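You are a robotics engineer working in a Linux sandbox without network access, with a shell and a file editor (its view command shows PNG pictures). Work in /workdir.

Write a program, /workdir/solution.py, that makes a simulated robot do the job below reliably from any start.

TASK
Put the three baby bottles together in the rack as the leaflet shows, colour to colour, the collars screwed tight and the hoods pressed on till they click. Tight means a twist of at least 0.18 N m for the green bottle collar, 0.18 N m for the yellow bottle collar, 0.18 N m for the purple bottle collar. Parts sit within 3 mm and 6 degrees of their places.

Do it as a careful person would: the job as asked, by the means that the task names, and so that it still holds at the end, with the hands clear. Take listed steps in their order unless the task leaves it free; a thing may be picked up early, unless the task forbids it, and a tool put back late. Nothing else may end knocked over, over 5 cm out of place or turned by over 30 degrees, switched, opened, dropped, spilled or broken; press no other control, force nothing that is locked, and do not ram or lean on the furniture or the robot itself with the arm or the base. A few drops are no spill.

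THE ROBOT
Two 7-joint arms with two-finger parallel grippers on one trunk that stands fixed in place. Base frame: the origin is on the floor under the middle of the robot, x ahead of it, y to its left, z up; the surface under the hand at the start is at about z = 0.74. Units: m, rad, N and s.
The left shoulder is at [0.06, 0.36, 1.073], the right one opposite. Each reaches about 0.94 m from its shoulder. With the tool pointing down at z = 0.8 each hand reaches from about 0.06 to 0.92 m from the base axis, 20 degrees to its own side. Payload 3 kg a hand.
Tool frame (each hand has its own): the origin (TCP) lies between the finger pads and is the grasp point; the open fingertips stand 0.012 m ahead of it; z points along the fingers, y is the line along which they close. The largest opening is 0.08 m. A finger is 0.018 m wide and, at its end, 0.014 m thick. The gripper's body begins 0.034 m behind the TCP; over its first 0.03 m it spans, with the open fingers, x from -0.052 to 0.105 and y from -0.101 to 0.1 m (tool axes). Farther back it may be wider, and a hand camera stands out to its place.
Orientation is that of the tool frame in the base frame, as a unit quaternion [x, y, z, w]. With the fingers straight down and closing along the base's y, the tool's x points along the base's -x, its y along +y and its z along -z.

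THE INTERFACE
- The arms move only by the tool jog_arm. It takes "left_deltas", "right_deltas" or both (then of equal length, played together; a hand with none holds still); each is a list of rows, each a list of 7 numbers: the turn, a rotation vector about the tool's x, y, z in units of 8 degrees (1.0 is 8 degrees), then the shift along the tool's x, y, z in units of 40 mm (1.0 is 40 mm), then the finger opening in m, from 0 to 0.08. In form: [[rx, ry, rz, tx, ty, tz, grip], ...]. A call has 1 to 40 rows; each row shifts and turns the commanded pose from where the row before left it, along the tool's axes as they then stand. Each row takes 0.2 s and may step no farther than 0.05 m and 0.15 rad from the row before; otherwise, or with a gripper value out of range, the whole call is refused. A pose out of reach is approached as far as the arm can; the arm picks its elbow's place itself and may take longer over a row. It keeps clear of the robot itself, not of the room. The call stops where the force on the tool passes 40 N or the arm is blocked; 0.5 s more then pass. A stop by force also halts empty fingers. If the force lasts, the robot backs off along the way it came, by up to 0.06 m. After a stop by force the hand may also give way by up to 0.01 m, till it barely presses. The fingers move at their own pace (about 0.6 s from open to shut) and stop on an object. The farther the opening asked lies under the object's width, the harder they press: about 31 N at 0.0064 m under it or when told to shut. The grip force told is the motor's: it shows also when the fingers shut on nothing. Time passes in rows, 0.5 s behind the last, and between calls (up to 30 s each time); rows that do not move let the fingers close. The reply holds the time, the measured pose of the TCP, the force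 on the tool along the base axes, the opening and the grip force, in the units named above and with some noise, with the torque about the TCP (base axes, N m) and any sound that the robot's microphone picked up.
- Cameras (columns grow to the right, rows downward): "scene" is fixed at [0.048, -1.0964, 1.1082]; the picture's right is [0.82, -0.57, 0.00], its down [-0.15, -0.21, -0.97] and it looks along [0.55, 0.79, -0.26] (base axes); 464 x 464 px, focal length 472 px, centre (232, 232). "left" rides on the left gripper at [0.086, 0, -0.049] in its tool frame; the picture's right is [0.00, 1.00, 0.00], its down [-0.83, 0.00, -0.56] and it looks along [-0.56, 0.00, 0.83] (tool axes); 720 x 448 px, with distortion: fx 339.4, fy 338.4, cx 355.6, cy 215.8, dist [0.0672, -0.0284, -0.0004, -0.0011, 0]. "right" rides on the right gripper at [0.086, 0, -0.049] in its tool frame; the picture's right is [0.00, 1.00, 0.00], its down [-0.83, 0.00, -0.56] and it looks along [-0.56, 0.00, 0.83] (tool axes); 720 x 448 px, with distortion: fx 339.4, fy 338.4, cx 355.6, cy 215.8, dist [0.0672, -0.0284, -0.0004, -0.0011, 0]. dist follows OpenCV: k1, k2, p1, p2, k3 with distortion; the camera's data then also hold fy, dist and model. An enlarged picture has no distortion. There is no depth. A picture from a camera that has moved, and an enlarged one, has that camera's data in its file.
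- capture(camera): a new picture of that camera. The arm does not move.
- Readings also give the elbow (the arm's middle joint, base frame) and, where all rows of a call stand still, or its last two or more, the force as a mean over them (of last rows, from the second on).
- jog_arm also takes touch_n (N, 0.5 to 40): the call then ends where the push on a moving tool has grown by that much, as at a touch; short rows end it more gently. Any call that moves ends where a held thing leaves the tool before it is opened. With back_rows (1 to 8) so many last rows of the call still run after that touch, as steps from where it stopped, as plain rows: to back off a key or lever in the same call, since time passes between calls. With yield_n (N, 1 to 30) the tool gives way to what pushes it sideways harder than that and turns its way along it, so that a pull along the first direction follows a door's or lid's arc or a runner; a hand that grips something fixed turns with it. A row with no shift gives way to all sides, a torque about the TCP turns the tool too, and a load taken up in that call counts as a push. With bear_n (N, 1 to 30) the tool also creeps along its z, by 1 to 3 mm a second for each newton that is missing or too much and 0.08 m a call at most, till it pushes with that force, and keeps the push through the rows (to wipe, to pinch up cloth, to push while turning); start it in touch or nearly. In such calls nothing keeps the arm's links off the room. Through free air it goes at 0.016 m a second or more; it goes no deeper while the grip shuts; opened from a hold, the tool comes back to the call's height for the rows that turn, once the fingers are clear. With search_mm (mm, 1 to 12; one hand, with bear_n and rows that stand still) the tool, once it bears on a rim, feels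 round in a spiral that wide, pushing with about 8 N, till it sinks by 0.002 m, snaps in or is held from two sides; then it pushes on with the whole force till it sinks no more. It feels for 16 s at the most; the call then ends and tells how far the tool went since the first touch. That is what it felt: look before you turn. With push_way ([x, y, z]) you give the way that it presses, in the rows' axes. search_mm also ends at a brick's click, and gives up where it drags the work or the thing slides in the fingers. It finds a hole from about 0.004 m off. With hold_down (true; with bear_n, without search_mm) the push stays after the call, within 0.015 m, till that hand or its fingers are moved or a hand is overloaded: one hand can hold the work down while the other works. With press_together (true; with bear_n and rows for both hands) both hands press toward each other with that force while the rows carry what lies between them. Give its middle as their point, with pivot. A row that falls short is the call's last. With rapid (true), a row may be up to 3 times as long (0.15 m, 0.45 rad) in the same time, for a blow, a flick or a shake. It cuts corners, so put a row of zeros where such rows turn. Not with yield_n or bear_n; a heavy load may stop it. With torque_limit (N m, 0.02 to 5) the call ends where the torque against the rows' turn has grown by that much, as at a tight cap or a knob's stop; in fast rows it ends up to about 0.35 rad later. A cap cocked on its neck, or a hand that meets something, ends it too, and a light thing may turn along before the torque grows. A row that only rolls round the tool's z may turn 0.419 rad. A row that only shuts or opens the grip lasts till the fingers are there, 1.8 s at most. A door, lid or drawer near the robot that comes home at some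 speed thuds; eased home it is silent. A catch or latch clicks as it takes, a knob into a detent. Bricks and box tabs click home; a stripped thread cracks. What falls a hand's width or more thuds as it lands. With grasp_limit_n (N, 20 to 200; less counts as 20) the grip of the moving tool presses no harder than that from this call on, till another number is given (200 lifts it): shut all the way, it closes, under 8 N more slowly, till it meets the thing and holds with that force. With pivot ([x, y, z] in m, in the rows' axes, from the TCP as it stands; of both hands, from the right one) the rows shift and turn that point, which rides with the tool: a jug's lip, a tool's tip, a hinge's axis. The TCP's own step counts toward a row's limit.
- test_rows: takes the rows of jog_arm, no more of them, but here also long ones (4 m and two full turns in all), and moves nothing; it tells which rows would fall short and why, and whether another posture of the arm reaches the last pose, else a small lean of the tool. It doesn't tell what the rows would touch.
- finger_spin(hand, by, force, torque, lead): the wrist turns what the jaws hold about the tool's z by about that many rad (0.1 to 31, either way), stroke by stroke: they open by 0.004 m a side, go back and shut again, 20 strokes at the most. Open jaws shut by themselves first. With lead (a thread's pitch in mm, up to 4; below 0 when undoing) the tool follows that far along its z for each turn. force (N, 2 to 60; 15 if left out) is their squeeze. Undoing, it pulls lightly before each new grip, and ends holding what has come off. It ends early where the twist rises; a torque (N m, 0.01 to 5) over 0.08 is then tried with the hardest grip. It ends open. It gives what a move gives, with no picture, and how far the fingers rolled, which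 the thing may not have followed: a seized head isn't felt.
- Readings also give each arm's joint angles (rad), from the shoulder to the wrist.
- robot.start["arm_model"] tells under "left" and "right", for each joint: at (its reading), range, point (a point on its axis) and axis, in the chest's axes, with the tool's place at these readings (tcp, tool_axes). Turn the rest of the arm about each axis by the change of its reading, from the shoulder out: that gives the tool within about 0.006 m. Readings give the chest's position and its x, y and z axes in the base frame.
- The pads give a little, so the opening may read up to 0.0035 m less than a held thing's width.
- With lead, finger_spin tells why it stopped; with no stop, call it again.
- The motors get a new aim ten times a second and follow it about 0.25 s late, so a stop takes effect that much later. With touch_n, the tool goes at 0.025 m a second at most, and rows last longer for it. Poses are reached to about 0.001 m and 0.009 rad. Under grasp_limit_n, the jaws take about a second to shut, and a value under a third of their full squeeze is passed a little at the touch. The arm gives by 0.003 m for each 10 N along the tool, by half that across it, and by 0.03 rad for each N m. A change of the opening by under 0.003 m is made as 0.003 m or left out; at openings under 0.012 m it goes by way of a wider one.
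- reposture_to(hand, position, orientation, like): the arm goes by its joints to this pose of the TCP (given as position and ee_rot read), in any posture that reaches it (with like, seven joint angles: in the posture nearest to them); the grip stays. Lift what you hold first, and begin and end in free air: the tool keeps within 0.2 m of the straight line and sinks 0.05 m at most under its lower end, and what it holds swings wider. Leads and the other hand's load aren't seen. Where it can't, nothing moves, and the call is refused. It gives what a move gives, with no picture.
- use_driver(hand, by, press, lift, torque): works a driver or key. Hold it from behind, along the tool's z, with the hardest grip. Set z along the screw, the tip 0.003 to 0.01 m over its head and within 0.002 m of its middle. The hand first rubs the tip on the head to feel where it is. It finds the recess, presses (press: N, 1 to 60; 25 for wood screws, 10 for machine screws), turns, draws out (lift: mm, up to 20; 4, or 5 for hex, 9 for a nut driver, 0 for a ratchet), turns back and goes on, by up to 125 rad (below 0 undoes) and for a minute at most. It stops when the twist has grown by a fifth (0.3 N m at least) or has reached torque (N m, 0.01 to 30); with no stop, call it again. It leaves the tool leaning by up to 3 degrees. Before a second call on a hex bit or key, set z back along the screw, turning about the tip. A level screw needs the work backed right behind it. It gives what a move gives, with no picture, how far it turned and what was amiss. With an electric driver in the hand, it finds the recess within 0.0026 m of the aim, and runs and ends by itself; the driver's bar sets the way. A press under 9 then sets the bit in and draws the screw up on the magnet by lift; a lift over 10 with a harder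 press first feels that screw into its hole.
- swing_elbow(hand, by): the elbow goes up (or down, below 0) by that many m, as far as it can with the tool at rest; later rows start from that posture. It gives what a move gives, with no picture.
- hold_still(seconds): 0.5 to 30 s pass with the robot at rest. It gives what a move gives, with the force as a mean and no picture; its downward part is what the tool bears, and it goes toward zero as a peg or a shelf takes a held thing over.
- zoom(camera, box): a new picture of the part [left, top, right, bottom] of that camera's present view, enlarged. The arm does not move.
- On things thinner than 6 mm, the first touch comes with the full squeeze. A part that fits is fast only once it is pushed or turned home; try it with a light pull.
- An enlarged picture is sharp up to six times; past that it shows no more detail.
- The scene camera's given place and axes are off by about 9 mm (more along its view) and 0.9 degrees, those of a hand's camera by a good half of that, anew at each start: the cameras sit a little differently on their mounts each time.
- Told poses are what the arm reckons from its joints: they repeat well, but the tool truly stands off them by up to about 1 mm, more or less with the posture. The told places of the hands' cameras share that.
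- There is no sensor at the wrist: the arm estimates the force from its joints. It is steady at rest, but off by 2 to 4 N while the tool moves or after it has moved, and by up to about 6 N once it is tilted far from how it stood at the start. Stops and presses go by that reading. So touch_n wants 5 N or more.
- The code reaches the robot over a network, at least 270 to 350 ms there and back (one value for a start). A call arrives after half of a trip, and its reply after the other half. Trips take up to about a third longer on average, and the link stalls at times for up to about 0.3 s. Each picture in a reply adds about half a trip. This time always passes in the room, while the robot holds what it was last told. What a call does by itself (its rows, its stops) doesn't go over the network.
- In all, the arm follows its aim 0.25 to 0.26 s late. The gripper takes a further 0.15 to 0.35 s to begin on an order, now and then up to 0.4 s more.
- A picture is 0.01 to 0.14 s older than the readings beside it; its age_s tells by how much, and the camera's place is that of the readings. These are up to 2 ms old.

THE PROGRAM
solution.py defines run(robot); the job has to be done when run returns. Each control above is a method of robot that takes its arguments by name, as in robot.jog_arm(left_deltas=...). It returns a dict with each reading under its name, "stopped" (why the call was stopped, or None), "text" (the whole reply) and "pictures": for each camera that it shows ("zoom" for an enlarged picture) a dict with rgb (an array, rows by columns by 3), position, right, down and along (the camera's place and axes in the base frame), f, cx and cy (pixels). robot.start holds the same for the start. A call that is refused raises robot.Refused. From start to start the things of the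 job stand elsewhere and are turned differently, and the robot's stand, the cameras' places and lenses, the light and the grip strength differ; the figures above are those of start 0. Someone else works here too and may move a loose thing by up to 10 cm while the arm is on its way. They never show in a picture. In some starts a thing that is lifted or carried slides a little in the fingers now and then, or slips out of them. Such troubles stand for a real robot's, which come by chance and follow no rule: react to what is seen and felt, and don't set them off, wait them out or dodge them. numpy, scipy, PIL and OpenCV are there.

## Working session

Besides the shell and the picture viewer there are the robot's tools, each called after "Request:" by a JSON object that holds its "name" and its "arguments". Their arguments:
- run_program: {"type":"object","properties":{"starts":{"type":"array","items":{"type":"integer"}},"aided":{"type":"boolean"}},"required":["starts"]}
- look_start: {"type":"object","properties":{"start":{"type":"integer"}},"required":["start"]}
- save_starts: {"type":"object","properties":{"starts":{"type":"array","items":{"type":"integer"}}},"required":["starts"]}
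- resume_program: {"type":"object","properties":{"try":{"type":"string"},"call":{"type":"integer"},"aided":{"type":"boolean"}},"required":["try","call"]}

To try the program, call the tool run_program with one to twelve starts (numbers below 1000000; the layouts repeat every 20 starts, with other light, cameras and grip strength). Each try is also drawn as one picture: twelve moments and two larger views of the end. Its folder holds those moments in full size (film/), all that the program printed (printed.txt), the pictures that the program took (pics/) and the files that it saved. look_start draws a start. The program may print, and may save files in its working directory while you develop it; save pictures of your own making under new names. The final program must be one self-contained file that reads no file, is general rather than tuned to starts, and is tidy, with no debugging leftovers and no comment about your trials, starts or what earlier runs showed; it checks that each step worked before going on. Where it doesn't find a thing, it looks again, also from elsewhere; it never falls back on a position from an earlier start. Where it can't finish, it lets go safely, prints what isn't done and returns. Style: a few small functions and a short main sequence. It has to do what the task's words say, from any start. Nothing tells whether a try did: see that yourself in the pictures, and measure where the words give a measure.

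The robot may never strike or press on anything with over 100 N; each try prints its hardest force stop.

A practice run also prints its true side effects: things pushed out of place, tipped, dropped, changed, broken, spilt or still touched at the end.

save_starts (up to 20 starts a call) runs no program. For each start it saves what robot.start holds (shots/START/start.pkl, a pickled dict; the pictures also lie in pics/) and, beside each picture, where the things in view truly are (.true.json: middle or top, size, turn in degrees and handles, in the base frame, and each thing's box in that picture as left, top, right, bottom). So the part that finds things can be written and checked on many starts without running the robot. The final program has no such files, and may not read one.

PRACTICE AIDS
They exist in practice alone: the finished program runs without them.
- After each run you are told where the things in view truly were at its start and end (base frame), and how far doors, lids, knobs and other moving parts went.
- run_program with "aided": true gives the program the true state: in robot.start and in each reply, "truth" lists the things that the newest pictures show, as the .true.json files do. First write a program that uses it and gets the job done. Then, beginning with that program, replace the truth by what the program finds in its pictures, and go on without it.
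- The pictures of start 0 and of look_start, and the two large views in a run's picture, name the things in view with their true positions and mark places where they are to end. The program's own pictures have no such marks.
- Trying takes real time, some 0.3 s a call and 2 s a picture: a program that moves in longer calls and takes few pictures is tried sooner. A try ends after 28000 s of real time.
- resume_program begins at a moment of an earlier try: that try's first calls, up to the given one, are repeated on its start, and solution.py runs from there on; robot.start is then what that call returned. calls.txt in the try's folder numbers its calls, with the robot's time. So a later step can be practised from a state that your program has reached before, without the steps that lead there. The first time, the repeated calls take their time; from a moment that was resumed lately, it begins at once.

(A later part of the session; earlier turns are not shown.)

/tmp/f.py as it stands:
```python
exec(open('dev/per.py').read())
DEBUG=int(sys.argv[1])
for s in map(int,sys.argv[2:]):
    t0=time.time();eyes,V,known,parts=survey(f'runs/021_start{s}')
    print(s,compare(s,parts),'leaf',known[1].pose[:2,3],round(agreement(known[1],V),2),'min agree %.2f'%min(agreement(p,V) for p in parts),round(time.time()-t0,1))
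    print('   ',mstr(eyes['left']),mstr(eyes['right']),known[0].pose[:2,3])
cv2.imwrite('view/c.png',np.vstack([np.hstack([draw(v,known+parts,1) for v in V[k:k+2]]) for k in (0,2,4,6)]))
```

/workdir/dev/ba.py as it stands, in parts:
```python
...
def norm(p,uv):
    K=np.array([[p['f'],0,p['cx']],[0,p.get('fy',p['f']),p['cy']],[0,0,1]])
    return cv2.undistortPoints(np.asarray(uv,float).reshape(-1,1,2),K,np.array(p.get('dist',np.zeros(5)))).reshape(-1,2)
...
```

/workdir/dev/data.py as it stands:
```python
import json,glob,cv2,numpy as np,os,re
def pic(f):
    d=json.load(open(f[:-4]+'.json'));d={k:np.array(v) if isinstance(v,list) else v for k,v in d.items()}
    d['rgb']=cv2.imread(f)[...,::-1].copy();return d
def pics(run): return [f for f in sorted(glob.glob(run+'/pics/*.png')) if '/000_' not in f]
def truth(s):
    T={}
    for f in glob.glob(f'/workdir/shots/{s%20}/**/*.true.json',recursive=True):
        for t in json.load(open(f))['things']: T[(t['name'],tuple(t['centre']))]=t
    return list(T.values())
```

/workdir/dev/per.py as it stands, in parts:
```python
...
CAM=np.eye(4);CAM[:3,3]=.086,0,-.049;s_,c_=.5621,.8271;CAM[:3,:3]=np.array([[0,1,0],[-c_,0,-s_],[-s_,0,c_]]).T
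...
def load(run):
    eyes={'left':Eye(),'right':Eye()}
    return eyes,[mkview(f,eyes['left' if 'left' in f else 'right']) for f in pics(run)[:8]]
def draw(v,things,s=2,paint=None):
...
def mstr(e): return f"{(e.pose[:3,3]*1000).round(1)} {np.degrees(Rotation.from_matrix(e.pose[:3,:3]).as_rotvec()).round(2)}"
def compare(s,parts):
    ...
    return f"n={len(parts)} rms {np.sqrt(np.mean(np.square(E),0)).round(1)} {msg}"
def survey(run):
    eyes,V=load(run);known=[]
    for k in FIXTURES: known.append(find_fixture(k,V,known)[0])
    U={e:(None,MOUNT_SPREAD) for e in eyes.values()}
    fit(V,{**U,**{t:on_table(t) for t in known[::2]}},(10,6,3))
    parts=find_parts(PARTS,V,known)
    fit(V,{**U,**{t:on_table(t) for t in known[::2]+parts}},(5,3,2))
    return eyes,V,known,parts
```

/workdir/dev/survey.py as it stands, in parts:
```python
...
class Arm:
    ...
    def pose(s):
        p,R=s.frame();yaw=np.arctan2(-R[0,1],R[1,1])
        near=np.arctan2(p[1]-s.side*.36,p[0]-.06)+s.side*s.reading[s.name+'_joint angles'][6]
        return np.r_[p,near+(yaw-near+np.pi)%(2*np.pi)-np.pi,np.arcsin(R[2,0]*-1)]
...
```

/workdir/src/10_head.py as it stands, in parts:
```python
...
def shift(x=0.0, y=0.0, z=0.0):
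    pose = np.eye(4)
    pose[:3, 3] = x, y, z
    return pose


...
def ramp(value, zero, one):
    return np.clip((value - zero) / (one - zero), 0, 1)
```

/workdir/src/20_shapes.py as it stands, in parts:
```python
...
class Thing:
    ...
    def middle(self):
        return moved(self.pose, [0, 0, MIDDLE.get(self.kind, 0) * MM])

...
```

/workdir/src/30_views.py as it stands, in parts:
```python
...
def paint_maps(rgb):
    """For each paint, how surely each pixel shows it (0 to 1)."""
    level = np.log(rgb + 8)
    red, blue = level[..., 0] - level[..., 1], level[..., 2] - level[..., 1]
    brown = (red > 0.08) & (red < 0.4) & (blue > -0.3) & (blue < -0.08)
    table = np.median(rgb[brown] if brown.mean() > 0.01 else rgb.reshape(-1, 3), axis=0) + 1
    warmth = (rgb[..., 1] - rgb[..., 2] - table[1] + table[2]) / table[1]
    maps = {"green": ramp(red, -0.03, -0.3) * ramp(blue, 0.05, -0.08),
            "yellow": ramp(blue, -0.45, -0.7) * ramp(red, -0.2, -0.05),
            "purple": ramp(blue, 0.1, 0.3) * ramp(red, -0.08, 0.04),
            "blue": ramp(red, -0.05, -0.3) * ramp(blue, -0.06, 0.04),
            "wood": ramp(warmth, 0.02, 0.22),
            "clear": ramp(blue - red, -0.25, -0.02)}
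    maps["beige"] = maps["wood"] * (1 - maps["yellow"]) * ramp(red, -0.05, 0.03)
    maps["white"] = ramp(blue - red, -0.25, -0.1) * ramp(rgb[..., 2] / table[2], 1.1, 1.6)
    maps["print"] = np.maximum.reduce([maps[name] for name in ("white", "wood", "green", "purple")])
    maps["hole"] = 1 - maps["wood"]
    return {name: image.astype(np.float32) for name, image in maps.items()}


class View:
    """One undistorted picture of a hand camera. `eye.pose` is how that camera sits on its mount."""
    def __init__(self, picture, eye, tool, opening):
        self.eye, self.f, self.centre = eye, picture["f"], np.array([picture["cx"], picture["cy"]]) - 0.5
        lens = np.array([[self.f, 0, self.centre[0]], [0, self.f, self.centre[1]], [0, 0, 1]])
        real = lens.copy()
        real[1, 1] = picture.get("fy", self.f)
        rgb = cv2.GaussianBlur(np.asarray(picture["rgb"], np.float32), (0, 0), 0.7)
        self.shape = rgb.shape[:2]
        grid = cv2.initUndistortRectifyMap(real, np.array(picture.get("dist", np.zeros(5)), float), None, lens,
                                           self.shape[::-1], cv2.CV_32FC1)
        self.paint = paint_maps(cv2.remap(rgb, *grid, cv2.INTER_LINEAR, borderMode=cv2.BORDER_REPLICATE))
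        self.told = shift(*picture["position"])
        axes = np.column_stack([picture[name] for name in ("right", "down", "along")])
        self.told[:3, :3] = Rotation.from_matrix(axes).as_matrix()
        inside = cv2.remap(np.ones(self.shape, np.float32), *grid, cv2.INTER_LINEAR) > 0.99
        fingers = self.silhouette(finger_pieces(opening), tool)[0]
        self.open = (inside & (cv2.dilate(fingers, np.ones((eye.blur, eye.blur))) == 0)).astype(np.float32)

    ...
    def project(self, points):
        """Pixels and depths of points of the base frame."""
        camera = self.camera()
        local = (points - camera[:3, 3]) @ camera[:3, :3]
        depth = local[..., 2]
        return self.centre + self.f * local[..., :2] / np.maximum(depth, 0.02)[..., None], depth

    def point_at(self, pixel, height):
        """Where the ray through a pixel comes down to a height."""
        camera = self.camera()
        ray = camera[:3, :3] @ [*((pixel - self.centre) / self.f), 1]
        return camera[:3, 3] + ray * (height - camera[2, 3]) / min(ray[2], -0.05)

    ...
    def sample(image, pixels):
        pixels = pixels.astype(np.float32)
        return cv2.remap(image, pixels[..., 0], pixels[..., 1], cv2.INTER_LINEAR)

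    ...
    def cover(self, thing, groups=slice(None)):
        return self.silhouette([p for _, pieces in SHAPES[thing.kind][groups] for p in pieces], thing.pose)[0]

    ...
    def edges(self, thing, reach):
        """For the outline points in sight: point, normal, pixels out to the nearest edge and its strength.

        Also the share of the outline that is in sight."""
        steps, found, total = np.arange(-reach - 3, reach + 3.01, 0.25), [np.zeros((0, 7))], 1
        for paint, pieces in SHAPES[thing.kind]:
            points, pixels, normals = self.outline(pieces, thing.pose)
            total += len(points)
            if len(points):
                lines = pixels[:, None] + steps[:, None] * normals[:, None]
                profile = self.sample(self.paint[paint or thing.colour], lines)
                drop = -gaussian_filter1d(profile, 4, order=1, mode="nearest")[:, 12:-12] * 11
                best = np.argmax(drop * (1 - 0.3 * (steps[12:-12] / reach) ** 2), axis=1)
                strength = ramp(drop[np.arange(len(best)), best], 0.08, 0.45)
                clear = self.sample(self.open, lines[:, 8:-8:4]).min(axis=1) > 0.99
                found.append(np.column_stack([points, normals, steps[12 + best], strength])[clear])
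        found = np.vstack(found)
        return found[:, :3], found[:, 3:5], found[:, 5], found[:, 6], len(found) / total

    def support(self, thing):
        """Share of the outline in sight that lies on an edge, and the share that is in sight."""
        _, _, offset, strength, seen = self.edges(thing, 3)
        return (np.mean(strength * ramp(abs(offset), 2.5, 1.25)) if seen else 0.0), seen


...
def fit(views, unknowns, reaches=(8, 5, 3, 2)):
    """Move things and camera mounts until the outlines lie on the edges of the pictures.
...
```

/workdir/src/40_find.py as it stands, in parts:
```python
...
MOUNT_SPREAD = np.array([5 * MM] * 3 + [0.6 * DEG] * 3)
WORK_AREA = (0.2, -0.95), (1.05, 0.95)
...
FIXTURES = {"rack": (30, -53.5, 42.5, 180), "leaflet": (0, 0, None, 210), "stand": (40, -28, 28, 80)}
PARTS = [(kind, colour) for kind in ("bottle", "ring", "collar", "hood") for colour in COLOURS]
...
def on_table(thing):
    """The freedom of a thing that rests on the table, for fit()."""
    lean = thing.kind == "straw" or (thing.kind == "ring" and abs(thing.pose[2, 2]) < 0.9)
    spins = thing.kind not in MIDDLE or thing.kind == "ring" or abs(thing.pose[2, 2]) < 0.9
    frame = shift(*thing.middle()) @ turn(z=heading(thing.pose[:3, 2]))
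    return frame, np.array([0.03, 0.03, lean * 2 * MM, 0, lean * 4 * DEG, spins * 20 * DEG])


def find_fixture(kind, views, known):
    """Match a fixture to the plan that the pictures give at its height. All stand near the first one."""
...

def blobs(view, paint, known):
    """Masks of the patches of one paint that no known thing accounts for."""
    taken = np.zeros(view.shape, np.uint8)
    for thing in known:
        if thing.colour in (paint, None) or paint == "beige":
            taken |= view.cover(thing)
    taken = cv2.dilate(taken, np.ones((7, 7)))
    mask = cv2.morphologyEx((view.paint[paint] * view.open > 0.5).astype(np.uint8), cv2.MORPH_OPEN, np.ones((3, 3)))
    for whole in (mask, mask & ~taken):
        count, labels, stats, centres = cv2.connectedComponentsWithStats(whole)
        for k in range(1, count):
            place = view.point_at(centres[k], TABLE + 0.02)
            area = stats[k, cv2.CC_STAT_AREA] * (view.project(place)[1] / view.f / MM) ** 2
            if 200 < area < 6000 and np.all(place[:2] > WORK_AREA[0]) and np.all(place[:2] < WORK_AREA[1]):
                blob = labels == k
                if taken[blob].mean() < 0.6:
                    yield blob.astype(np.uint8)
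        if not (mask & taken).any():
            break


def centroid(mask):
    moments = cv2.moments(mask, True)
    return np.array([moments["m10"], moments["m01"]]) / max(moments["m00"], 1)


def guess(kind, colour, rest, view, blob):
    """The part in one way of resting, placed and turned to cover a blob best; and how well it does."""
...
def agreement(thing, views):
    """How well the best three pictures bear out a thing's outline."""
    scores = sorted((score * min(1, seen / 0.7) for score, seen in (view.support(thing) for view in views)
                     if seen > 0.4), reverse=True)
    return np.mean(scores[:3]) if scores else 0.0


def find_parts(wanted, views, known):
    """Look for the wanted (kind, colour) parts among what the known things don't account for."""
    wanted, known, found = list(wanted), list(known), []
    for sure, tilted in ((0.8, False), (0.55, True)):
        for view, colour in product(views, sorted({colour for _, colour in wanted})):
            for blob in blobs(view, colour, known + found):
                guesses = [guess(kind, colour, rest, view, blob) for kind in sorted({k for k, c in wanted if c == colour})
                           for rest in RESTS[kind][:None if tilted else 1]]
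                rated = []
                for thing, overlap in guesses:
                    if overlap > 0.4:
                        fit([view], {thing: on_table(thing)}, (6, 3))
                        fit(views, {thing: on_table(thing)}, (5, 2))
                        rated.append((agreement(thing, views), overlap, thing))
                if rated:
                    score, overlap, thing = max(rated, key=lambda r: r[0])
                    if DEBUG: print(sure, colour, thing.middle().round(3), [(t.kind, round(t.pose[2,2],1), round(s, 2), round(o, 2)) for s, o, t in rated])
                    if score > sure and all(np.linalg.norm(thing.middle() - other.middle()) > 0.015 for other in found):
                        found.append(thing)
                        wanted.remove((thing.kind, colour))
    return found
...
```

View /workdir/view/c.png

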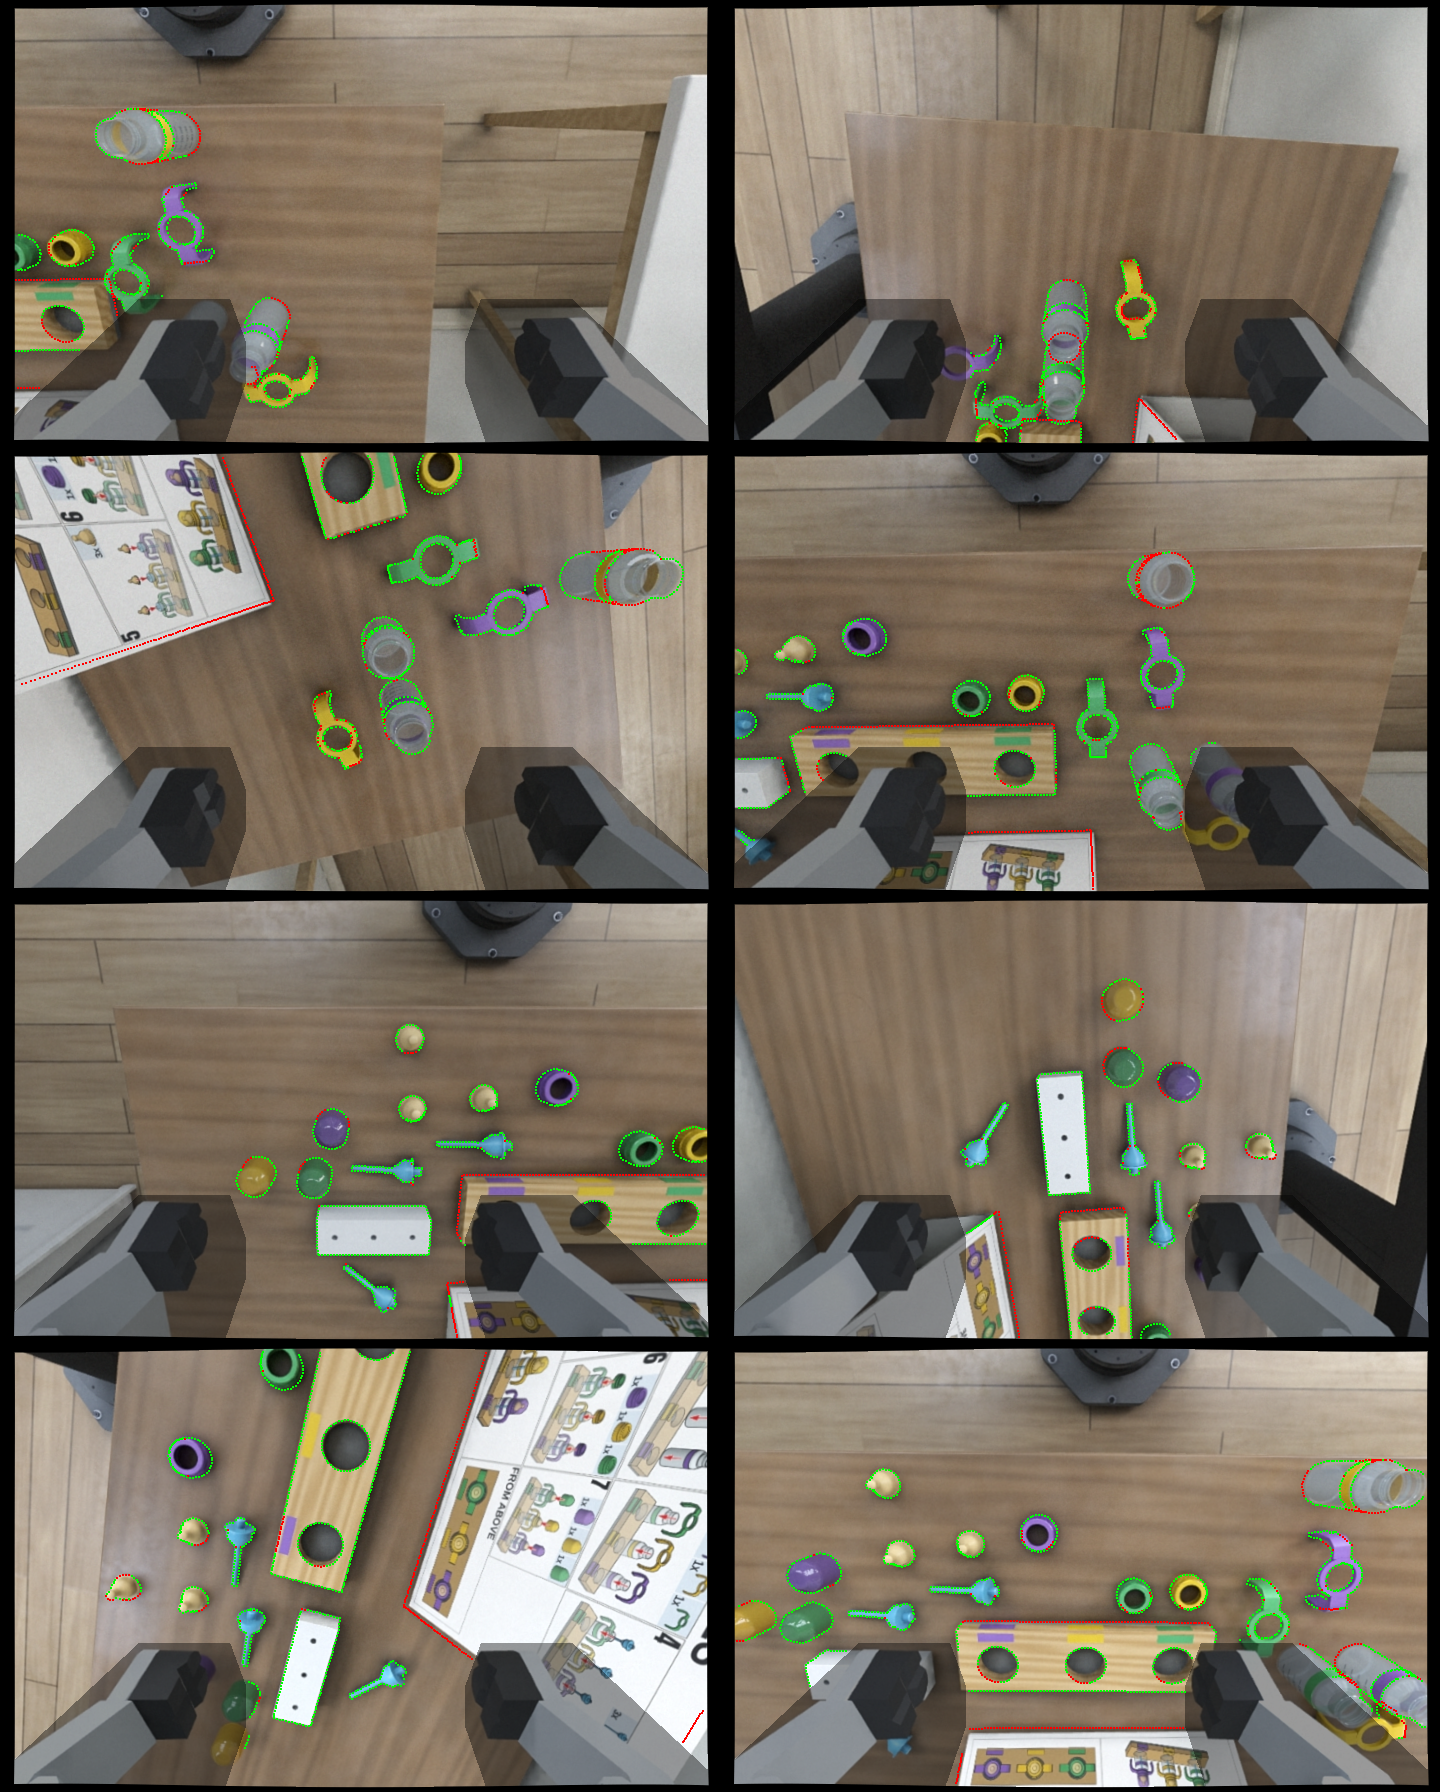

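```bash
cd /workdir; cat > dev/ed.py <<'E'
def sub(f,a,b):
    s=open(f).read();assert s.count(a)==1,(f,s.count(a),a);open(f,'w').write(s.replace(a,b))
def cut(f,a,b,new):
    "replace from marker a up to marker b (None = end)"
    s=open(f).read();i=s.index(a);j=s.index(b,i+1) if b else len(s);open(f,'w').write(s[:i]+new+s[j:])
E
python - <<'E'
exec(open('dev/ed.py').read())
cut('src/40_find.py','def blobs','def centroid','''def blobs(view, paint, known):
    """Masks of the patches of one paint that no known thing accounts for. `known` may grow meanwhile."""
    mask = cv2.morphologyEx((view.paint[paint] * view.open > 0.5).astype(np.uint8), cv2.MORPH_OPEN, np.ones((3, 3)))
    tried = np.zeros_like(mask)
    while True:
        free = mask & ~tried
        for thing in known:
            if thing.colour == paint or paint == "beige" or thing.kind == "leaflet":
                free &= ~cv2.dilate(view.cover(thing), np.ones((7, 7)))
        count, labels, stats, centres = cv2.connectedComponentsWithStats(free)
        for k in np.argsort(-stats[1:, cv2.CC_STAT_AREA]) + 1:
            place = view.point_at(centres[k], TABLE + 0.02)
            area = stats[k, cv2.CC_STAT_AREA] * (view.project(place)[1] / view.f / MM) ** 2
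            if 250 < area < 9000 and np.all(place[:2] > WORK_AREA[0]) and np.all(place[:2] < WORK_AREA[1]):
                blob, before = (labels == k).astype(np.uint8), len(known)
                yield blob
                if len(known) > before:
                    break
                tried |= blob
        else:
            return


''')
cut('src/40_find.py','def find_parts',None,'''def identify(colour, blob, view, views, any_rest):
    """The part that explains a blob best, and its agreement with the pictures."""
    rated = [(0.0, None)]
    for kind in sorted({kind for kind, paint in PARTS if paint == colour}):
        for rest in RESTS[kind][:None if any_rest else 1]:
            thing, overlap = guess(kind, colour, rest, view, blob)
            if overlap > 0.35:
                fit([view], {thing: on_table(thing)}, (6, 3))
                fit(views, {thing: on_table(thing)}, (5, 2))
                rated.append((agreement(thing, views), thing))
    if DEBUG and len(rated)>1: print(colour, rated[1][1].middle().round(3), [(t.kind, float(round(t.pose[2,2],1)), float(round(s, 2))) for s, t in rated[1:]])
    return max(rated, key=lambda pair: pair[0])


def find_parts(wanted, views, known):
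    """Look for the wanted (kind, colour) parts among what the known things don't account for."""
    wanted, things = list(wanted), list(known)
    for sure, any_rest in ((0.8, False), (0.8, True), (0.58, True)):
        for view, colour in product(views, sorted({colour for _, colour in wanted})):
            for blob in blobs(view, colour, things):
                if all(paint != colour for _, paint in wanted):
                    break
                score, thing = identify(colour, blob, view, views, any_rest)
                if score > sure and (thing.kind, colour) in wanted and all(
                        np.linalg.norm(thing.middle() - other.middle()) > 0.015 for other in things):
                    things.append(thing)
                    wanted.remove((thing.kind, colour))
    return things[len(known):]
DEBUG=0
''')
E
python /tmp/f.py 0 22 23 24 25 26 27 28 29 30 31
```

```text
22 n=18 rms [0.6 0.8 0.6] [] leaf [ 0.8246 -0.0777] 0.0 min agree 0.67 8.0
    [-1.5  4.6  9.5] [-0.28 -0.39  0.29] [ 4.1  8.6 -1.7] [-0.01  0.15 -0.22] [ 0.6909 -0.0999]
23 n=14 rms [0.6 0.6 0.7] ['MISSING yellow banded baby bottle', 'MISSING yellow handle ring', 'MISSING purple banded baby bottle', 'MISSING purple handle ring'] leaf [ 0.6983 -0.1752] 0.35 min agree 0.82 23.8
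    [-1.4  0.9 -1.4] [-0.29  0.1   0.06] [ 2.7 -4.   1.1] [-0.54 -0.47  0.51] [ 0.5905 -0.1999]
24 n=11 rms [ 6.7 66.   0.6] ['MISSING green banded baby bottle', 'bottle teat [  22.  -218.9    0. ]', 'MISSING yellow banded baby bottle', 'MISSING yellow handle ring', 'MISSING purple banded baby bottle', 'MISSING purple handle ring'] leaf [ 0.845  -0.1667] 0.4 min agree 0.86 32.1
    [-0.  -5.8  4. ] [-0.16 -0.73 -0.32] [-1.7 -2.3 -2.6] [-0.42 -0.12  0.44] [ 0.6901 -0.2002]
25 n=18 rms [0.6 0.5 0.4] [] leaf [ 0.8015 -0.0343] 0.0 min agree 0.67 13.0
    [4.8 6.8 7.2] [ 0.29 -0.17  0.12] [ 1.7  2.6 -2.1] [ 0.31 -0.76  0.15] [ 0.6407 -0.05  ]
26 n=17 rms [0.8 2.2 0.9] ['vent straw [-0.6  2.8 -1.5]', 'MISSING yellow banded baby bottle', 'vent straw [-0.9  2.8 -1.7]', 'vent straw [-0.1  2.2 -2.6]'] leaf [ 0.7125 -0.1948] 0.31 min agree 0.71 12.6
    [ 2.3 -1.7  1.3] [-0.33 -0.69  0.31] [ 0.2 -1.3  0. ] [ 0.06 -0.33 -0.32] [ 0.5897 -0.1484]
27 n=18 rms [0.7 0.7 0.2] [] leaf [ 0.9004 -0.1688] 0.0 min agree 0.64 10.1
    [ 0.7 -1.5  1.4] [-0.   -0.63  0.02] [ 4.5 -3.3  0.9] [-0.69 -0.07 -0.2 ] [ 0.74   -0.1508]
28 n=18 rms [1.1 0.4 0.4] ['vent straw [3.  0.1 0.3]'] leaf [ 0.8107 -0.1475] 0.39 min agree 0.74 7.4
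    [-4.1 -2.6  3.1] [-0.08  0.27 -0.3 ] [-4.4 -0.3  3.3] [-0.05  0.45  0.27] [ 0.691  -0.1496]
29 n=15 rms [1.  0.8 0.4] ['MISSING green banded baby bottle', 'MISSING yellow banded baby bottle', 'MISSING purple banded baby bottle'] leaf [ 0.8279 -0.187 ] 0.03 min agree 0.70 24.3
    [5.6 3.  1.5] [-0.45 -0.21  0.3 ] [  4.6  -3.4 -14. ] [-0.16 -0.06  0.12] [ 0.7399 -0.2005]
30 n=16 rms [0.7 0.6 0.5] ['MISSING green banded baby bottle', 'MISSING yellow banded baby bottle'] leaf [ 0.7669 -0.2726] 0.42 min agree 0.79 26.7
    [ 2.3 -0.2 -4.6] [ 0.14 -0.15  0.24] [ 1.7 -5.2 -3.5] [-0.52 -0.19  0.17] [ 0.641  -0.2002]
31 n=17 rms [0.4 0.5 0.6] [] leaf [ 0.7409 -0.147 ] 0.0 min agree 0.69 13.0
    [-4.4  2.5 -2.1] [-0.03  0.12 -0.43] [-1.5 -6.4  0.5] [ 0.23  0.24 -0.  ] [ 0.5907 -0.1502]
```

```bash
cd /workdir; python /tmp/f.py 1 29 | grep -v "straw\|teat" | grep "bottle', 1.0, 0.[3-9]\|n=" | cut -c1-200 | head -30; python - <<'E'
import cv2
i=cv2.imread('/workdir/view/c.png');cv2.imwrite('/workdir/view/c.png',i[:896])
E
```

```text
yellow [0.707 0.033 0.799] [('bottle', 1.0, 0.51)]
green [0.848 0.131 0.799] [('bottle', 1.0, 0.37), ('collar', 1.0, 0.13)]
purple [0.753 0.126 0.799] [('bottle', 1.0, 0.37)]
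green [0.839 0.135 0.799] [('bottle', 1.0, 0.42)]
green [0.847 0.136 0.799] [('bottle', 1.0, 0.45)]
purple [0.753 0.128 0.799] [('bottle', 1.0, 0.4)]
yellow [0.708 0.033 0.799] [('bottle', 1.0, 0.55)]
yellow [0.709 0.033 0.799] [('bottle', 1.0, 0.55), ('collar', 1.0, 0.12)]
yellow [0.708 0.033 0.799] [('bottle', 1.0, 0.54)]
yellow [0.707 0.033 0.799] [('bottle', 1.0, 0.51)]
green [0.848 0.131 0.799] [('bottle', 1.0, 0.37), ('collar', 1.0, 0.13), ('collar', -1.0, 0.11), ('collar', 0.0, 0.13), ('hood', -0.0, 0.16), ('ring', 0.1, 0.0)]
purple [0.753 0.126 0.799] [('bottle', 1.0, 0.37), ('ring', 0.2, 0.0)]
green [0.839 0.135 0.799] [('bottle', 1.0, 0.42)]
green [0.847 0.136 0.799] [('bottle', 1.0, 0.45), ('collar', -1.0, 0.19), ('collar', 0.0, 0.14)]
purple [0.753 0.128 0.799] [('bottle', 1.0, 0.4), ('bottle', 0.0, 0.12)]
yellow [0.708 0.033 0.799] [('bottle', 1.0, 0.55)]
yellow [0.709 0.033 0.799] [('bottle', 1.0, 0.55), ('collar', 1.0, 0.12), ('collar', -1.0, 0.15), ('collar', 0.0, 0.14), ('ring', 0.3, 0.0)]
yellow [0.708 0.033 0.799] [('bottle', 1.0, 0.54)]
yellow [0.707 0.033 0.799] [('bottle', 1.0, 0.51)]
green [0.848 0.131 0.799] [('bottle', 1.0, 0.37), ('collar', 1.0, 0.13), ('collar', -1.0, 0.11), ('collar', 0.0, 0.13), ('hood', -0.0, 0.16), ('ring', 0.1, 0.0)]
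purple [0.753 0.126 0.799] [('bottle', 1.0, 0.37), ('ring', 0.2, 0.0)]
green [0.839 0.135 0.799] [('bottle', 1.0, 0.42)]
green [0.847 0.136 0.799] [('bottle', 1.0, 0.45), ('collar', -1.0, 0.19), ('collar', 0.0, 0.14)]
purple [0.753 0.128 0.799] [('bottle', 1.0, 0.4), ('bottle', 0.0, 0.12)]
yellow [0.708 0.033 0.799] [('bottle', 1.0, 0.55)]
yellow [0.709 0.033 0.799] [('bottle', 1.0, 0.55), ('collar', 1.0, 0.12), ('collar', -1.0, 0.15), ('collar', 0.0, 0.14), ('ring', 0.3, 0.0)]
yellow [0.708 0.033 0.799] [('bottle', 1.0, 0.54)]
29 n=15 rms [1.  0.8 0.4] ['MISSING green banded baby bottle', 'MISSING yellow banded baby bottle', 'MISSING purple banded baby bottle'] leaf [ 0.8279 -0.187 ] 0.03 min agree 0.70 23.4
```

View /workdir/view/c.png

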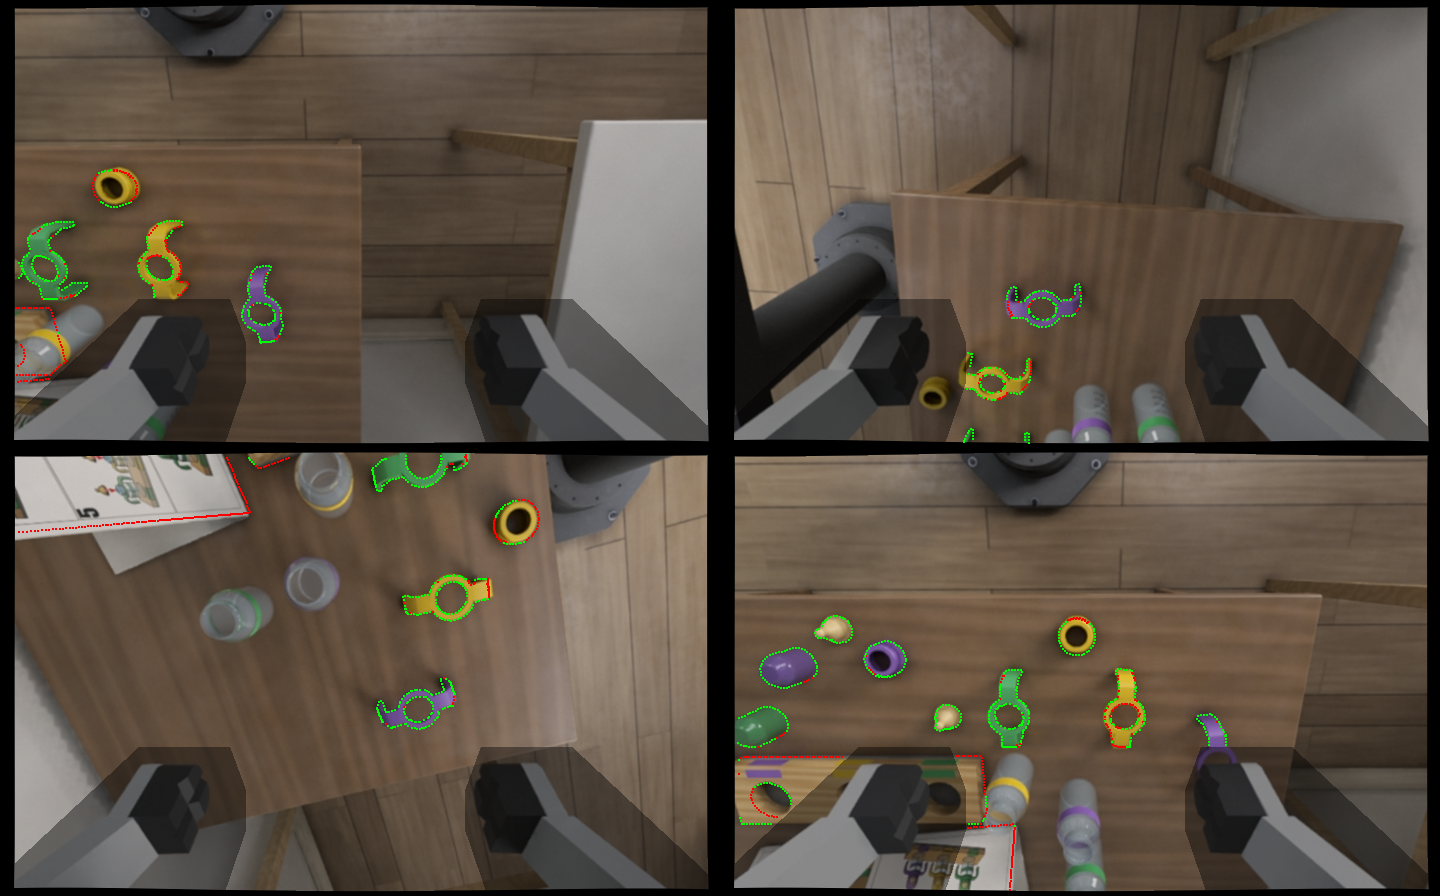

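```bash
cd /workdir; cat >> dev/per.py <<'E'
def bias(V,things):
    B={}
    for t in things:
        for gi,g in enumerate(SHAPES[t.kind]):
            SHAPES['tmp']=[g];q=Thing('tmp',t.colour,t.pose)
            for v in V:
                P,n,o,s,_=v.edges(q,3);B.setdefault((t.kind if t.kind in('rack','stand','leaflet','bottle') else '')+(g[0] or t.colour),[]).append(np.c_[o,s])
    out=''
    for k,x in sorted(B.items()):
        x=np.vstack(x);g=x[x[:,1]>.5,0];out+=f"{k} {np.median(g):.2f}±{np.median(abs(g-np.median(g)))*1.5:.1f}({len(g)/len(x):.1f}) " if len(g) else ''
    return out
E
cat > /tmp/f.py <<'E'
exec(open('dev/per.py').read())
DEBUG=int(sys.argv[1])
for s in map(int,sys.argv[2:]):
    t0=time.time();eyes,V,known,parts=survey(f'runs/021_start{s}')
    print(s,compare(s,parts),'min agree %.2f %.2f'%(min(agreement(p,V) for p in parts if p.kind!='bottle'),min([1]+[agreement(p,V) for p in parts if p.kind=='bottle'])),round(time.time()-t0,1))
    print('   ',mstr(eyes['left']),mstr(eyes['right']),known[0].pose[:2,3])
    if os.environ.get('B'): print('   L',bias(V[:4],known+parts));print('   R',bias(V[4:],known+parts))
cv2.imwrite('view/c.png',np.vstack([np.hstack([draw(v,known+parts,1) for v in V[k:k+2]]) for k in (0,2,4,6)]))
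E
B=1 python /tmp/f.py 0 22 28
python - <<'E'
exec(open('/workdir/dev/ed.py').read())
f='src/30_views.py'
sub(f,'''        self.paint = paint_maps(cv2.remap(rgb, *grid, cv2.INTER_LINEAR, borderMode=cv2.BORDER_REPLICATE))
''','''        rgb = cv2.remap(rgb, *grid, cv2.INTER_LINEAR, borderMode=cv2.BORDER_REPLICATE)
        self.paint, self.tones = paint_maps(rgb), rgb @ np.float32([[1, 0, 0.05], [-1, -1, 0.05], [0, 1, 0.05]])
''')
sub(f,'''                clear = self''','''                contrast = np.linalg.norm(gaussian_filter1d(self.sample(self.tones, lines), 3, 1, 1), axis=2)[:, 12:-12]
                best = np.argmax(contrast * (abs(np.arange(drop.shape[1]) - best[:, None]) <= 7), axis=1)
                clear = self''')
sub(f,'''"clear": ramp(blue - red, -0.25, -0.02)}''','''"clear": ramp(blue - red - np.log((table[2] + 8) / (table[0] + 8)), 0.04, 0.26)}''')
cut('dev/per.py','def survey','def bias','''def survey(run):
    eyes,V=load(run);known=[]
    for k in FIXTURES: known.append(find_fixture(k,V,known)[0])
    U={e:(None,MOUNT_SPREAD) for e in eyes.values()}
    parts=[]
    for sure,rest in ((.75,False),(.75,False),(.75,True),(.55,True)):
        fit(V,{**U,**{t:on_table(t) for t in known[::2]+parts}},(8,5,3))
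        w=list(PARTS)
        for p in parts: w.remove((p.kind,p.colour))
        if not w: break
        parts+=find_parts(w,V,known+parts,sure,rest)
    fit(V,{**U,**{t:on_table(t) for t in known[::2]+parts}},(3,2))
    return eyes,V,known,parts
''')
cut('src/40_find.py','def find_parts',None,'''def find_parts(wanted, views, known, sure, any_rest):
    """Look for the wanted (kind, colour) parts among what the known things don't account for."""
    wanted, things = list(wanted), list(known)
    for view, colour in product(views, sorted({colour for _, colour in wanted})):
        for blob in blobs(view, colour, things):
            if all(paint != colour for _, paint in wanted):
                break
            score, thing = identify(colour, blob, view, views, any_rest)
            if score > sure and (thing.kind, colour) in wanted and all(
                    np.linalg.norm(thing.middle() - other.middle()) > 0.015 for other in things):
                things.append(thing)
                wanted.remove((thing.kind, colour))
    return things[len(known):]
DEBUG=0
''')
E
B=1 python /tmp/f.py 0 22 28 29
```

```text
22 n=18 rms [0.6 0.8 0.6] [] min agree 0.85 0.67 8.1
    [-1.5  4.6  9.5] [-0.28 -0.39  0.29] [ 4.1  8.6 -1.7] [-0.01  0.15 -0.22] [ 0.6909 -0.0999]
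   L beige -0.50±0.4(1.0) blue 0.25±0.4(1.0) bottleclear -0.75±0.8(0.9) bottlegreen 0.50±0.4(0.8) bottlepurple 0.25±0.4(0.8) bottleyellow -0.50±0.4(0.5) green 0.50±0.4(1.0) leafletprint -2.75±0.4(0.7) purple 0.25±0.4(1.0) rackhole 0.50±0.8(0.8) rackwood -1.00±0.8(0.8) standwhite -0.50±1.1(1.0) yellow 0.75±0.8(1.0) 
   R beige -0.50±0.4(1.0) blue 0.50±0.4(1.0) bottleclear -0.75±0.8(0.9) bottlegreen 0.75±0.8(1.0) bottlepurple 0.25±0.8(0.8) bottleyellow -0.75±0.4(0.7) green 0.00±0.8(1.0) leafletprint -3.00±0.0(0.6) purple 0.25±0.8(1.0) rackhole 0.25±0.8(1.0) rackwood -0.50±0.4(0.8) standwhite 0.25±0.4(1.0) yellow -0.50±1.1(1.0) 
28 n=18 rms [1.1 0.4 0.4] ['vent straw [3.  0.1 0.3]'] min agree 0.87 0.74 6.8
    [-4.1 -2.6  3.1] [-0.08  0.27 -0.3 ] [-4.4 -0.3  3.3] [-0.05  0.45  0.27] [ 0.691  -0.1496]
   L beige -0.25±0.4(1.0) bottleclear -0.50±0.8(1.0) bottlegreen 0.50±0.4(0.8) bottlepurple 0.50±0.4(0.9) bottleyellow -0.50±0.4(0.6) green 0.50±0.4(1.0) leafletprint -0.75±1.5(1.0) purple 0.50±0.4(1.0) rackhole 0.75±0.4(0.8) rackwood -1.75±1.5(0.9) standwhite -3.00±0.0(0.7) yellow 0.50±0.8(1.0) 
   R beige -0.50±0.8(1.0) blue 0.25±0.4(0.9) bottleclear -0.25±0.8(1.0) bottlegreen 0.25±0.8(0.9) bottleyellow -0.50±1.1(0.8) green -0.25±0.8(1.0) leafletprint 0.00±1.5(0.9) purple 0.25±0.8(1.0) rackhole 0.25±0.8(1.0) rackwood -0.25±0.4(0.9) standwhite 0.25±0.4(1.0) yellow -0.25±0.8(1.0) 
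22 n=18 rms [0.8 0.6 0.3] [] min agree 0.90 0.62 11.4
    [-2.2  4.   9.4] [-0.37 -0.32  0.28] [ 4.3  8.7 -1.5] [-0.01  0.13 -0.2 ] [ 0.6914 -0.1001]
   L beige 0.00±0.4(1.0) blue 0.00±0.4(1.0) bottleclear -0.75±1.1(0.9) bottlegreen 0.50±0.8(0.9) bottlepurple 0.00±0.4(0.8) bottleyellow -0.25±0.4(0.5) green 0.00±0.4(1.0) leafletprint -3.00±0.0(0.6) purple 0.00±0.4(1.0) rackhole 0.00±0.8(0.8) rackwood -0.50±0.6(0.8) standwhite 0.00±0.4(1.0) yellow 0.00±0.4(1.0) 
   R beige 0.00±0.4(1.0) blue 0.00±0.4(1.0) bottleclear -1.00±1.5(0.9) bottlegreen 0.25±1.1(1.0) bottlepurple 0.00±0.8(0.8) bottleyellow -0.25±0.4(0.7) green -0.25±0.4(1.0) leafletprint -3.00±0.0(0.5) purple 0.00±0.4(1.0) rackhole -0.25±0.4(1.0) rackwood -0.25±0.4(0.8) standwhite 0.25±0.4(1.0) yellow 0.00±0.4(1.0) 
28 n=18 rms [1.  0.3 0.4] [] min agree 0.84 0.74 11.5
    [-4.2 -2.3  3.3] [-0.04  0.26 -0.32] [-4.1  0.3  3.5] [0.01 0.44 0.28] [ 0.6912 -0.1499]
   L beige 0.00±0.4(1.0) bottleclear -0.75±1.1(1.0) bottlegreen 0.25±0.8(0.8) bottlepurple 0.00±0.4(0.9) bottleyellow 0.00±0.8(0.6) green 0.00±0.4(1.0) leafletprint -0.75±1.5(1.0) purple 0.00±0.4(1.0) rackhole 0.00±0.4(0.8) rackwood -1.25±1.5(0.9) standwhite -1.25±0.0(0.6) yellow 0.00±0.4(1.0) 
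   R beige -0.25±0.4(1.0) blue 0.00±0.4(0.9) bottleclear -0.50±1.1(1.0) bottlegreen 0.12±0.9(0.9) bottleyellow -0.25±0.8(0.8) green 0.00±0.4(1.0) leafletprint -0.50±1.1(0.9) purple 0.00±0.4(1.0) rackhole -0.25±0.4(1.0) rackwood -0.25±0.4(0.9) standwhite 0.00±0.4(1.0) yellow 0.00±0.4(1.0) 
29 n=18 rms [0.8 0.7 0.1] [] min agree 0.95 0.65 14.4
    [5.8 3.4 2. ] [-0.38 -0.27  0.24] [  5.2  -2.5 -14.1] [-0.05 -0.13  0.1 ] [ 0.7403 -0.2004]
   L beige 0.00±0.4(1.0) bottleclear -1.00±0.8(0.9) bottlegreen 0.25±0.8(0.9) bottlepurple 0.00±0.8(0.7) bottleyellow 0.00±1.1(0.7) green 0.00±0.4(1.0) leafletprint -3.00±0.0(0.3) purple 0.00±0.4(1.0) rackhole 0.25±0.4(0.4) rackwood -2.50±0.8(0.7) yellow 0.00±0.4(1.0) 
   R beige 0.00±0.4(1.0) blue 0.25±0.4(1.0) bottleclear -0.75±0.8(0.9) bottleyellow -0.25±0.4(0.8) green -0.25±0.4(1.0) leafletprint -2.75±0.4(0.7) purple 0.00±0.4(1.0) rackhole -0.75±0.8(1.0) rackwood 0.00±0.4(0.9) standwhite 0.25±0.4(0.9) yellow -0.25±0.4(1.0) 
```

```bash
cd /workdir; ls runs/00[48]_start0/*.pkl runs/01[07]_start0/*.pkl | sed 's/runs.//' | tr '\n' ' '; cat > /tmp/g.py <<'E'
exec(open('dev/per.py').read())
import pickle
def pk(f,eye,w=.08):
    p=pickle.load(open(f,'rb'));T=np.eye(4);T[:3,3]=p['position'];T[:3,:3]=np.column_stack([p['right'],p['down'],p['along']])
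    p.setdefault('fy',p['f']);p['dist']=np.array(p.get('dist',np.zeros(5)),float)
    v=View(p,eye,T@np.linalg.inv(CAM),w);v.pic=p;return v
eyes={h:Eye(blur=5) for h in 'LR'}
V=[pk(f,eyes[f.split('/')[-1][0]]) for f in sorted(glob.glob('runs/005_start0/[LR][0-9]*.pkl'))]
known=[]
for k in FIXTURES: known.append(find_fixture(k,V,known)[0])
U={e:(None,MOUNT_SPREAD) for e in eyes.values()}
fit(V,{**U,**{t:on_table(t) for t in known[::2]}},(8,5,3))
parts=find_parts(PARTS,V[::2],known,.6,False)
fit(V,{**U,**{t:on_table(t) for t in known[::2]+parts}},(3,2))
print(compare(0,parts),mstr(eyes['L']),mstr(eyes['R']),known[0].pose[:3,3],known[1].pose[:3,3]);print(bias(V,known+parts))
pickle.dump(({h:e.pose for h,e in eyes.items()},[(t.kind,t.colour,t.pose) for t in known+parts]),open('dev/s0.pkl','wb'))
E
python /tmp/g.py
```

```text
004_start0/bottle_side.pkl 004_start0/bottle_top.pkl 004_start0/collar_side.pkl 004_start0/collar_side0.pkl 004_start0/collar_top.pkl 004_start0/hood_side.pkl 004_start0/neck_side.pkl 004_start0/rack_top.pkl 004_start0/ring_side.pkl 004_start0/ring_side2.pkl 004_start0/ring_top.pkl 004_start0/stand_side.pkl 004_start0/stand_top.pkl 004_start0/straw_end.pkl 004_start0/straw_top.pkl 004_start0/teat_side.pkl 004_start0/teat_top.pkl 008_start0/d_over.pkl 008_start0/e_after.pkl 008_start0/f_pre.pkl 008_start0/g_at.pkl 008_start0/h_held.pkl 008_start0/i_over.pkl 008_start0/j_in.pkl 008_start0/k_done.pkl 008_start0/l_teat.pkl 008_start0/m_over.pkl 008_start0/n_done.pkl 008_start0/o_collar.pkl 008_start0/p_over.pkl 008_start0/q_on.pkl 010_start0/f_pre.pkl 010_start0/g_at.pkl 010_start0/h_held.pkl 010_start0/i_over.pkl 010_start0/j_in.pkl 010_start0/k_done.pkl 010_start0/l_teat.pkl 010_start0/m_over.pkl 010_start0/n_done.pkl 010_start0/o_collar.pkl 010_start0/p_over.pkl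 010_start0/q_on.pkl 017_start0/a_hood.pkl 017_start0/b_over.pkl 017_start0/c_touch.pkl 017_start0/d_on.pkl n=15 rms [0.6 1.  0.1] ['MISSING yellow handle ring', 'MISSING purple handle ring', 'MISSING green bottle hood'] [-2.7  1.5  4.8] [ 0.11  0.49 -0.05] [-1.6  3.   1.6] [-0.27 -0.07 -0.24] [ 0.5901 -0.1998  0.74  ] [ 0.7023 -0.1965  0.74  ]
beige 0.00±0.4(0.9) blue 0.00±0.4(1.0) bottleclear -1.00±1.1(0.7) bottlegreen -0.25±1.1(1.0) bottlepurple -0.25±1.1(0.9) bottleyellow -0.50±0.8(0.8) green 0.00±0.8(1.0) leafletprint -1.75±1.1(0.8) purple 0.00±0.4(1.0) rackhole -0.25±0.4(0.9) rackwood 0.00±0.4(0.9) standwhite 0.00±0.4(1.0) yellow 0.00±0.4(0.8) 
```

```bash
cd /workdir; cat >> dev/per.py <<'E'
import pickle
def pk(f,eye,w=.08):
    p=pickle.load(open(f,'rb'));T=np.eye(4);T[:3,3]=p['position'];T[:3,:3]=np.column_stack([p['right'],p['down'],p['along']])
    p.setdefault('fy',p['f']);p['dist']=np.array(p.get('dist',np.zeros(5)),float)
    v=View(p,eye,T@np.linalg.inv(CAM),w);v.pic=p;v.tool=T@np.linalg.inv(CAM);return v
E
cat > /tmp/g.py <<'E'
exec(open('dev/per.py').read())
M,T=pickle.load(open('dev/s0.pkl','rb'));eyes={h:Eye(M[h],3) for h in M};T=[Thing(*t) for t in T]
out=[]
for n in ('bottle_side','neck_side','ring_side','hood_side','teat_side','straw_top'):
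    best=[]
    for h in 'LR':
        v=pk(f'runs/004_start0/{n}.pkl',eyes[h]);v.open[:]=1
        k=n.split('_')[0].replace('neck','bottle')
        t=min((t for t in T if t.kind==k),key=lambda t:np.linalg.norm(v.project(t.middle())[0]-[360,225]));t=Thing(t.kind,t.colour,t.pose)
        fit([v],{t:(shift(*t.middle()),np.array([.002,.002,.002,0,0,.05]))},(20,10,6))
        best.append((v.support(t)[0],v,t))
    _,v,t=max(best,key=lambda b:b[0]);out.append(draw(v,[t],1)[::-1,::-1][:,80:640])
cv2.imwrite('view/c.png',np.vstack([np.hstack(out[:3]),np.hstack(out[3:])]))
E
python /tmp/g.py
```

```text
(no output)
```

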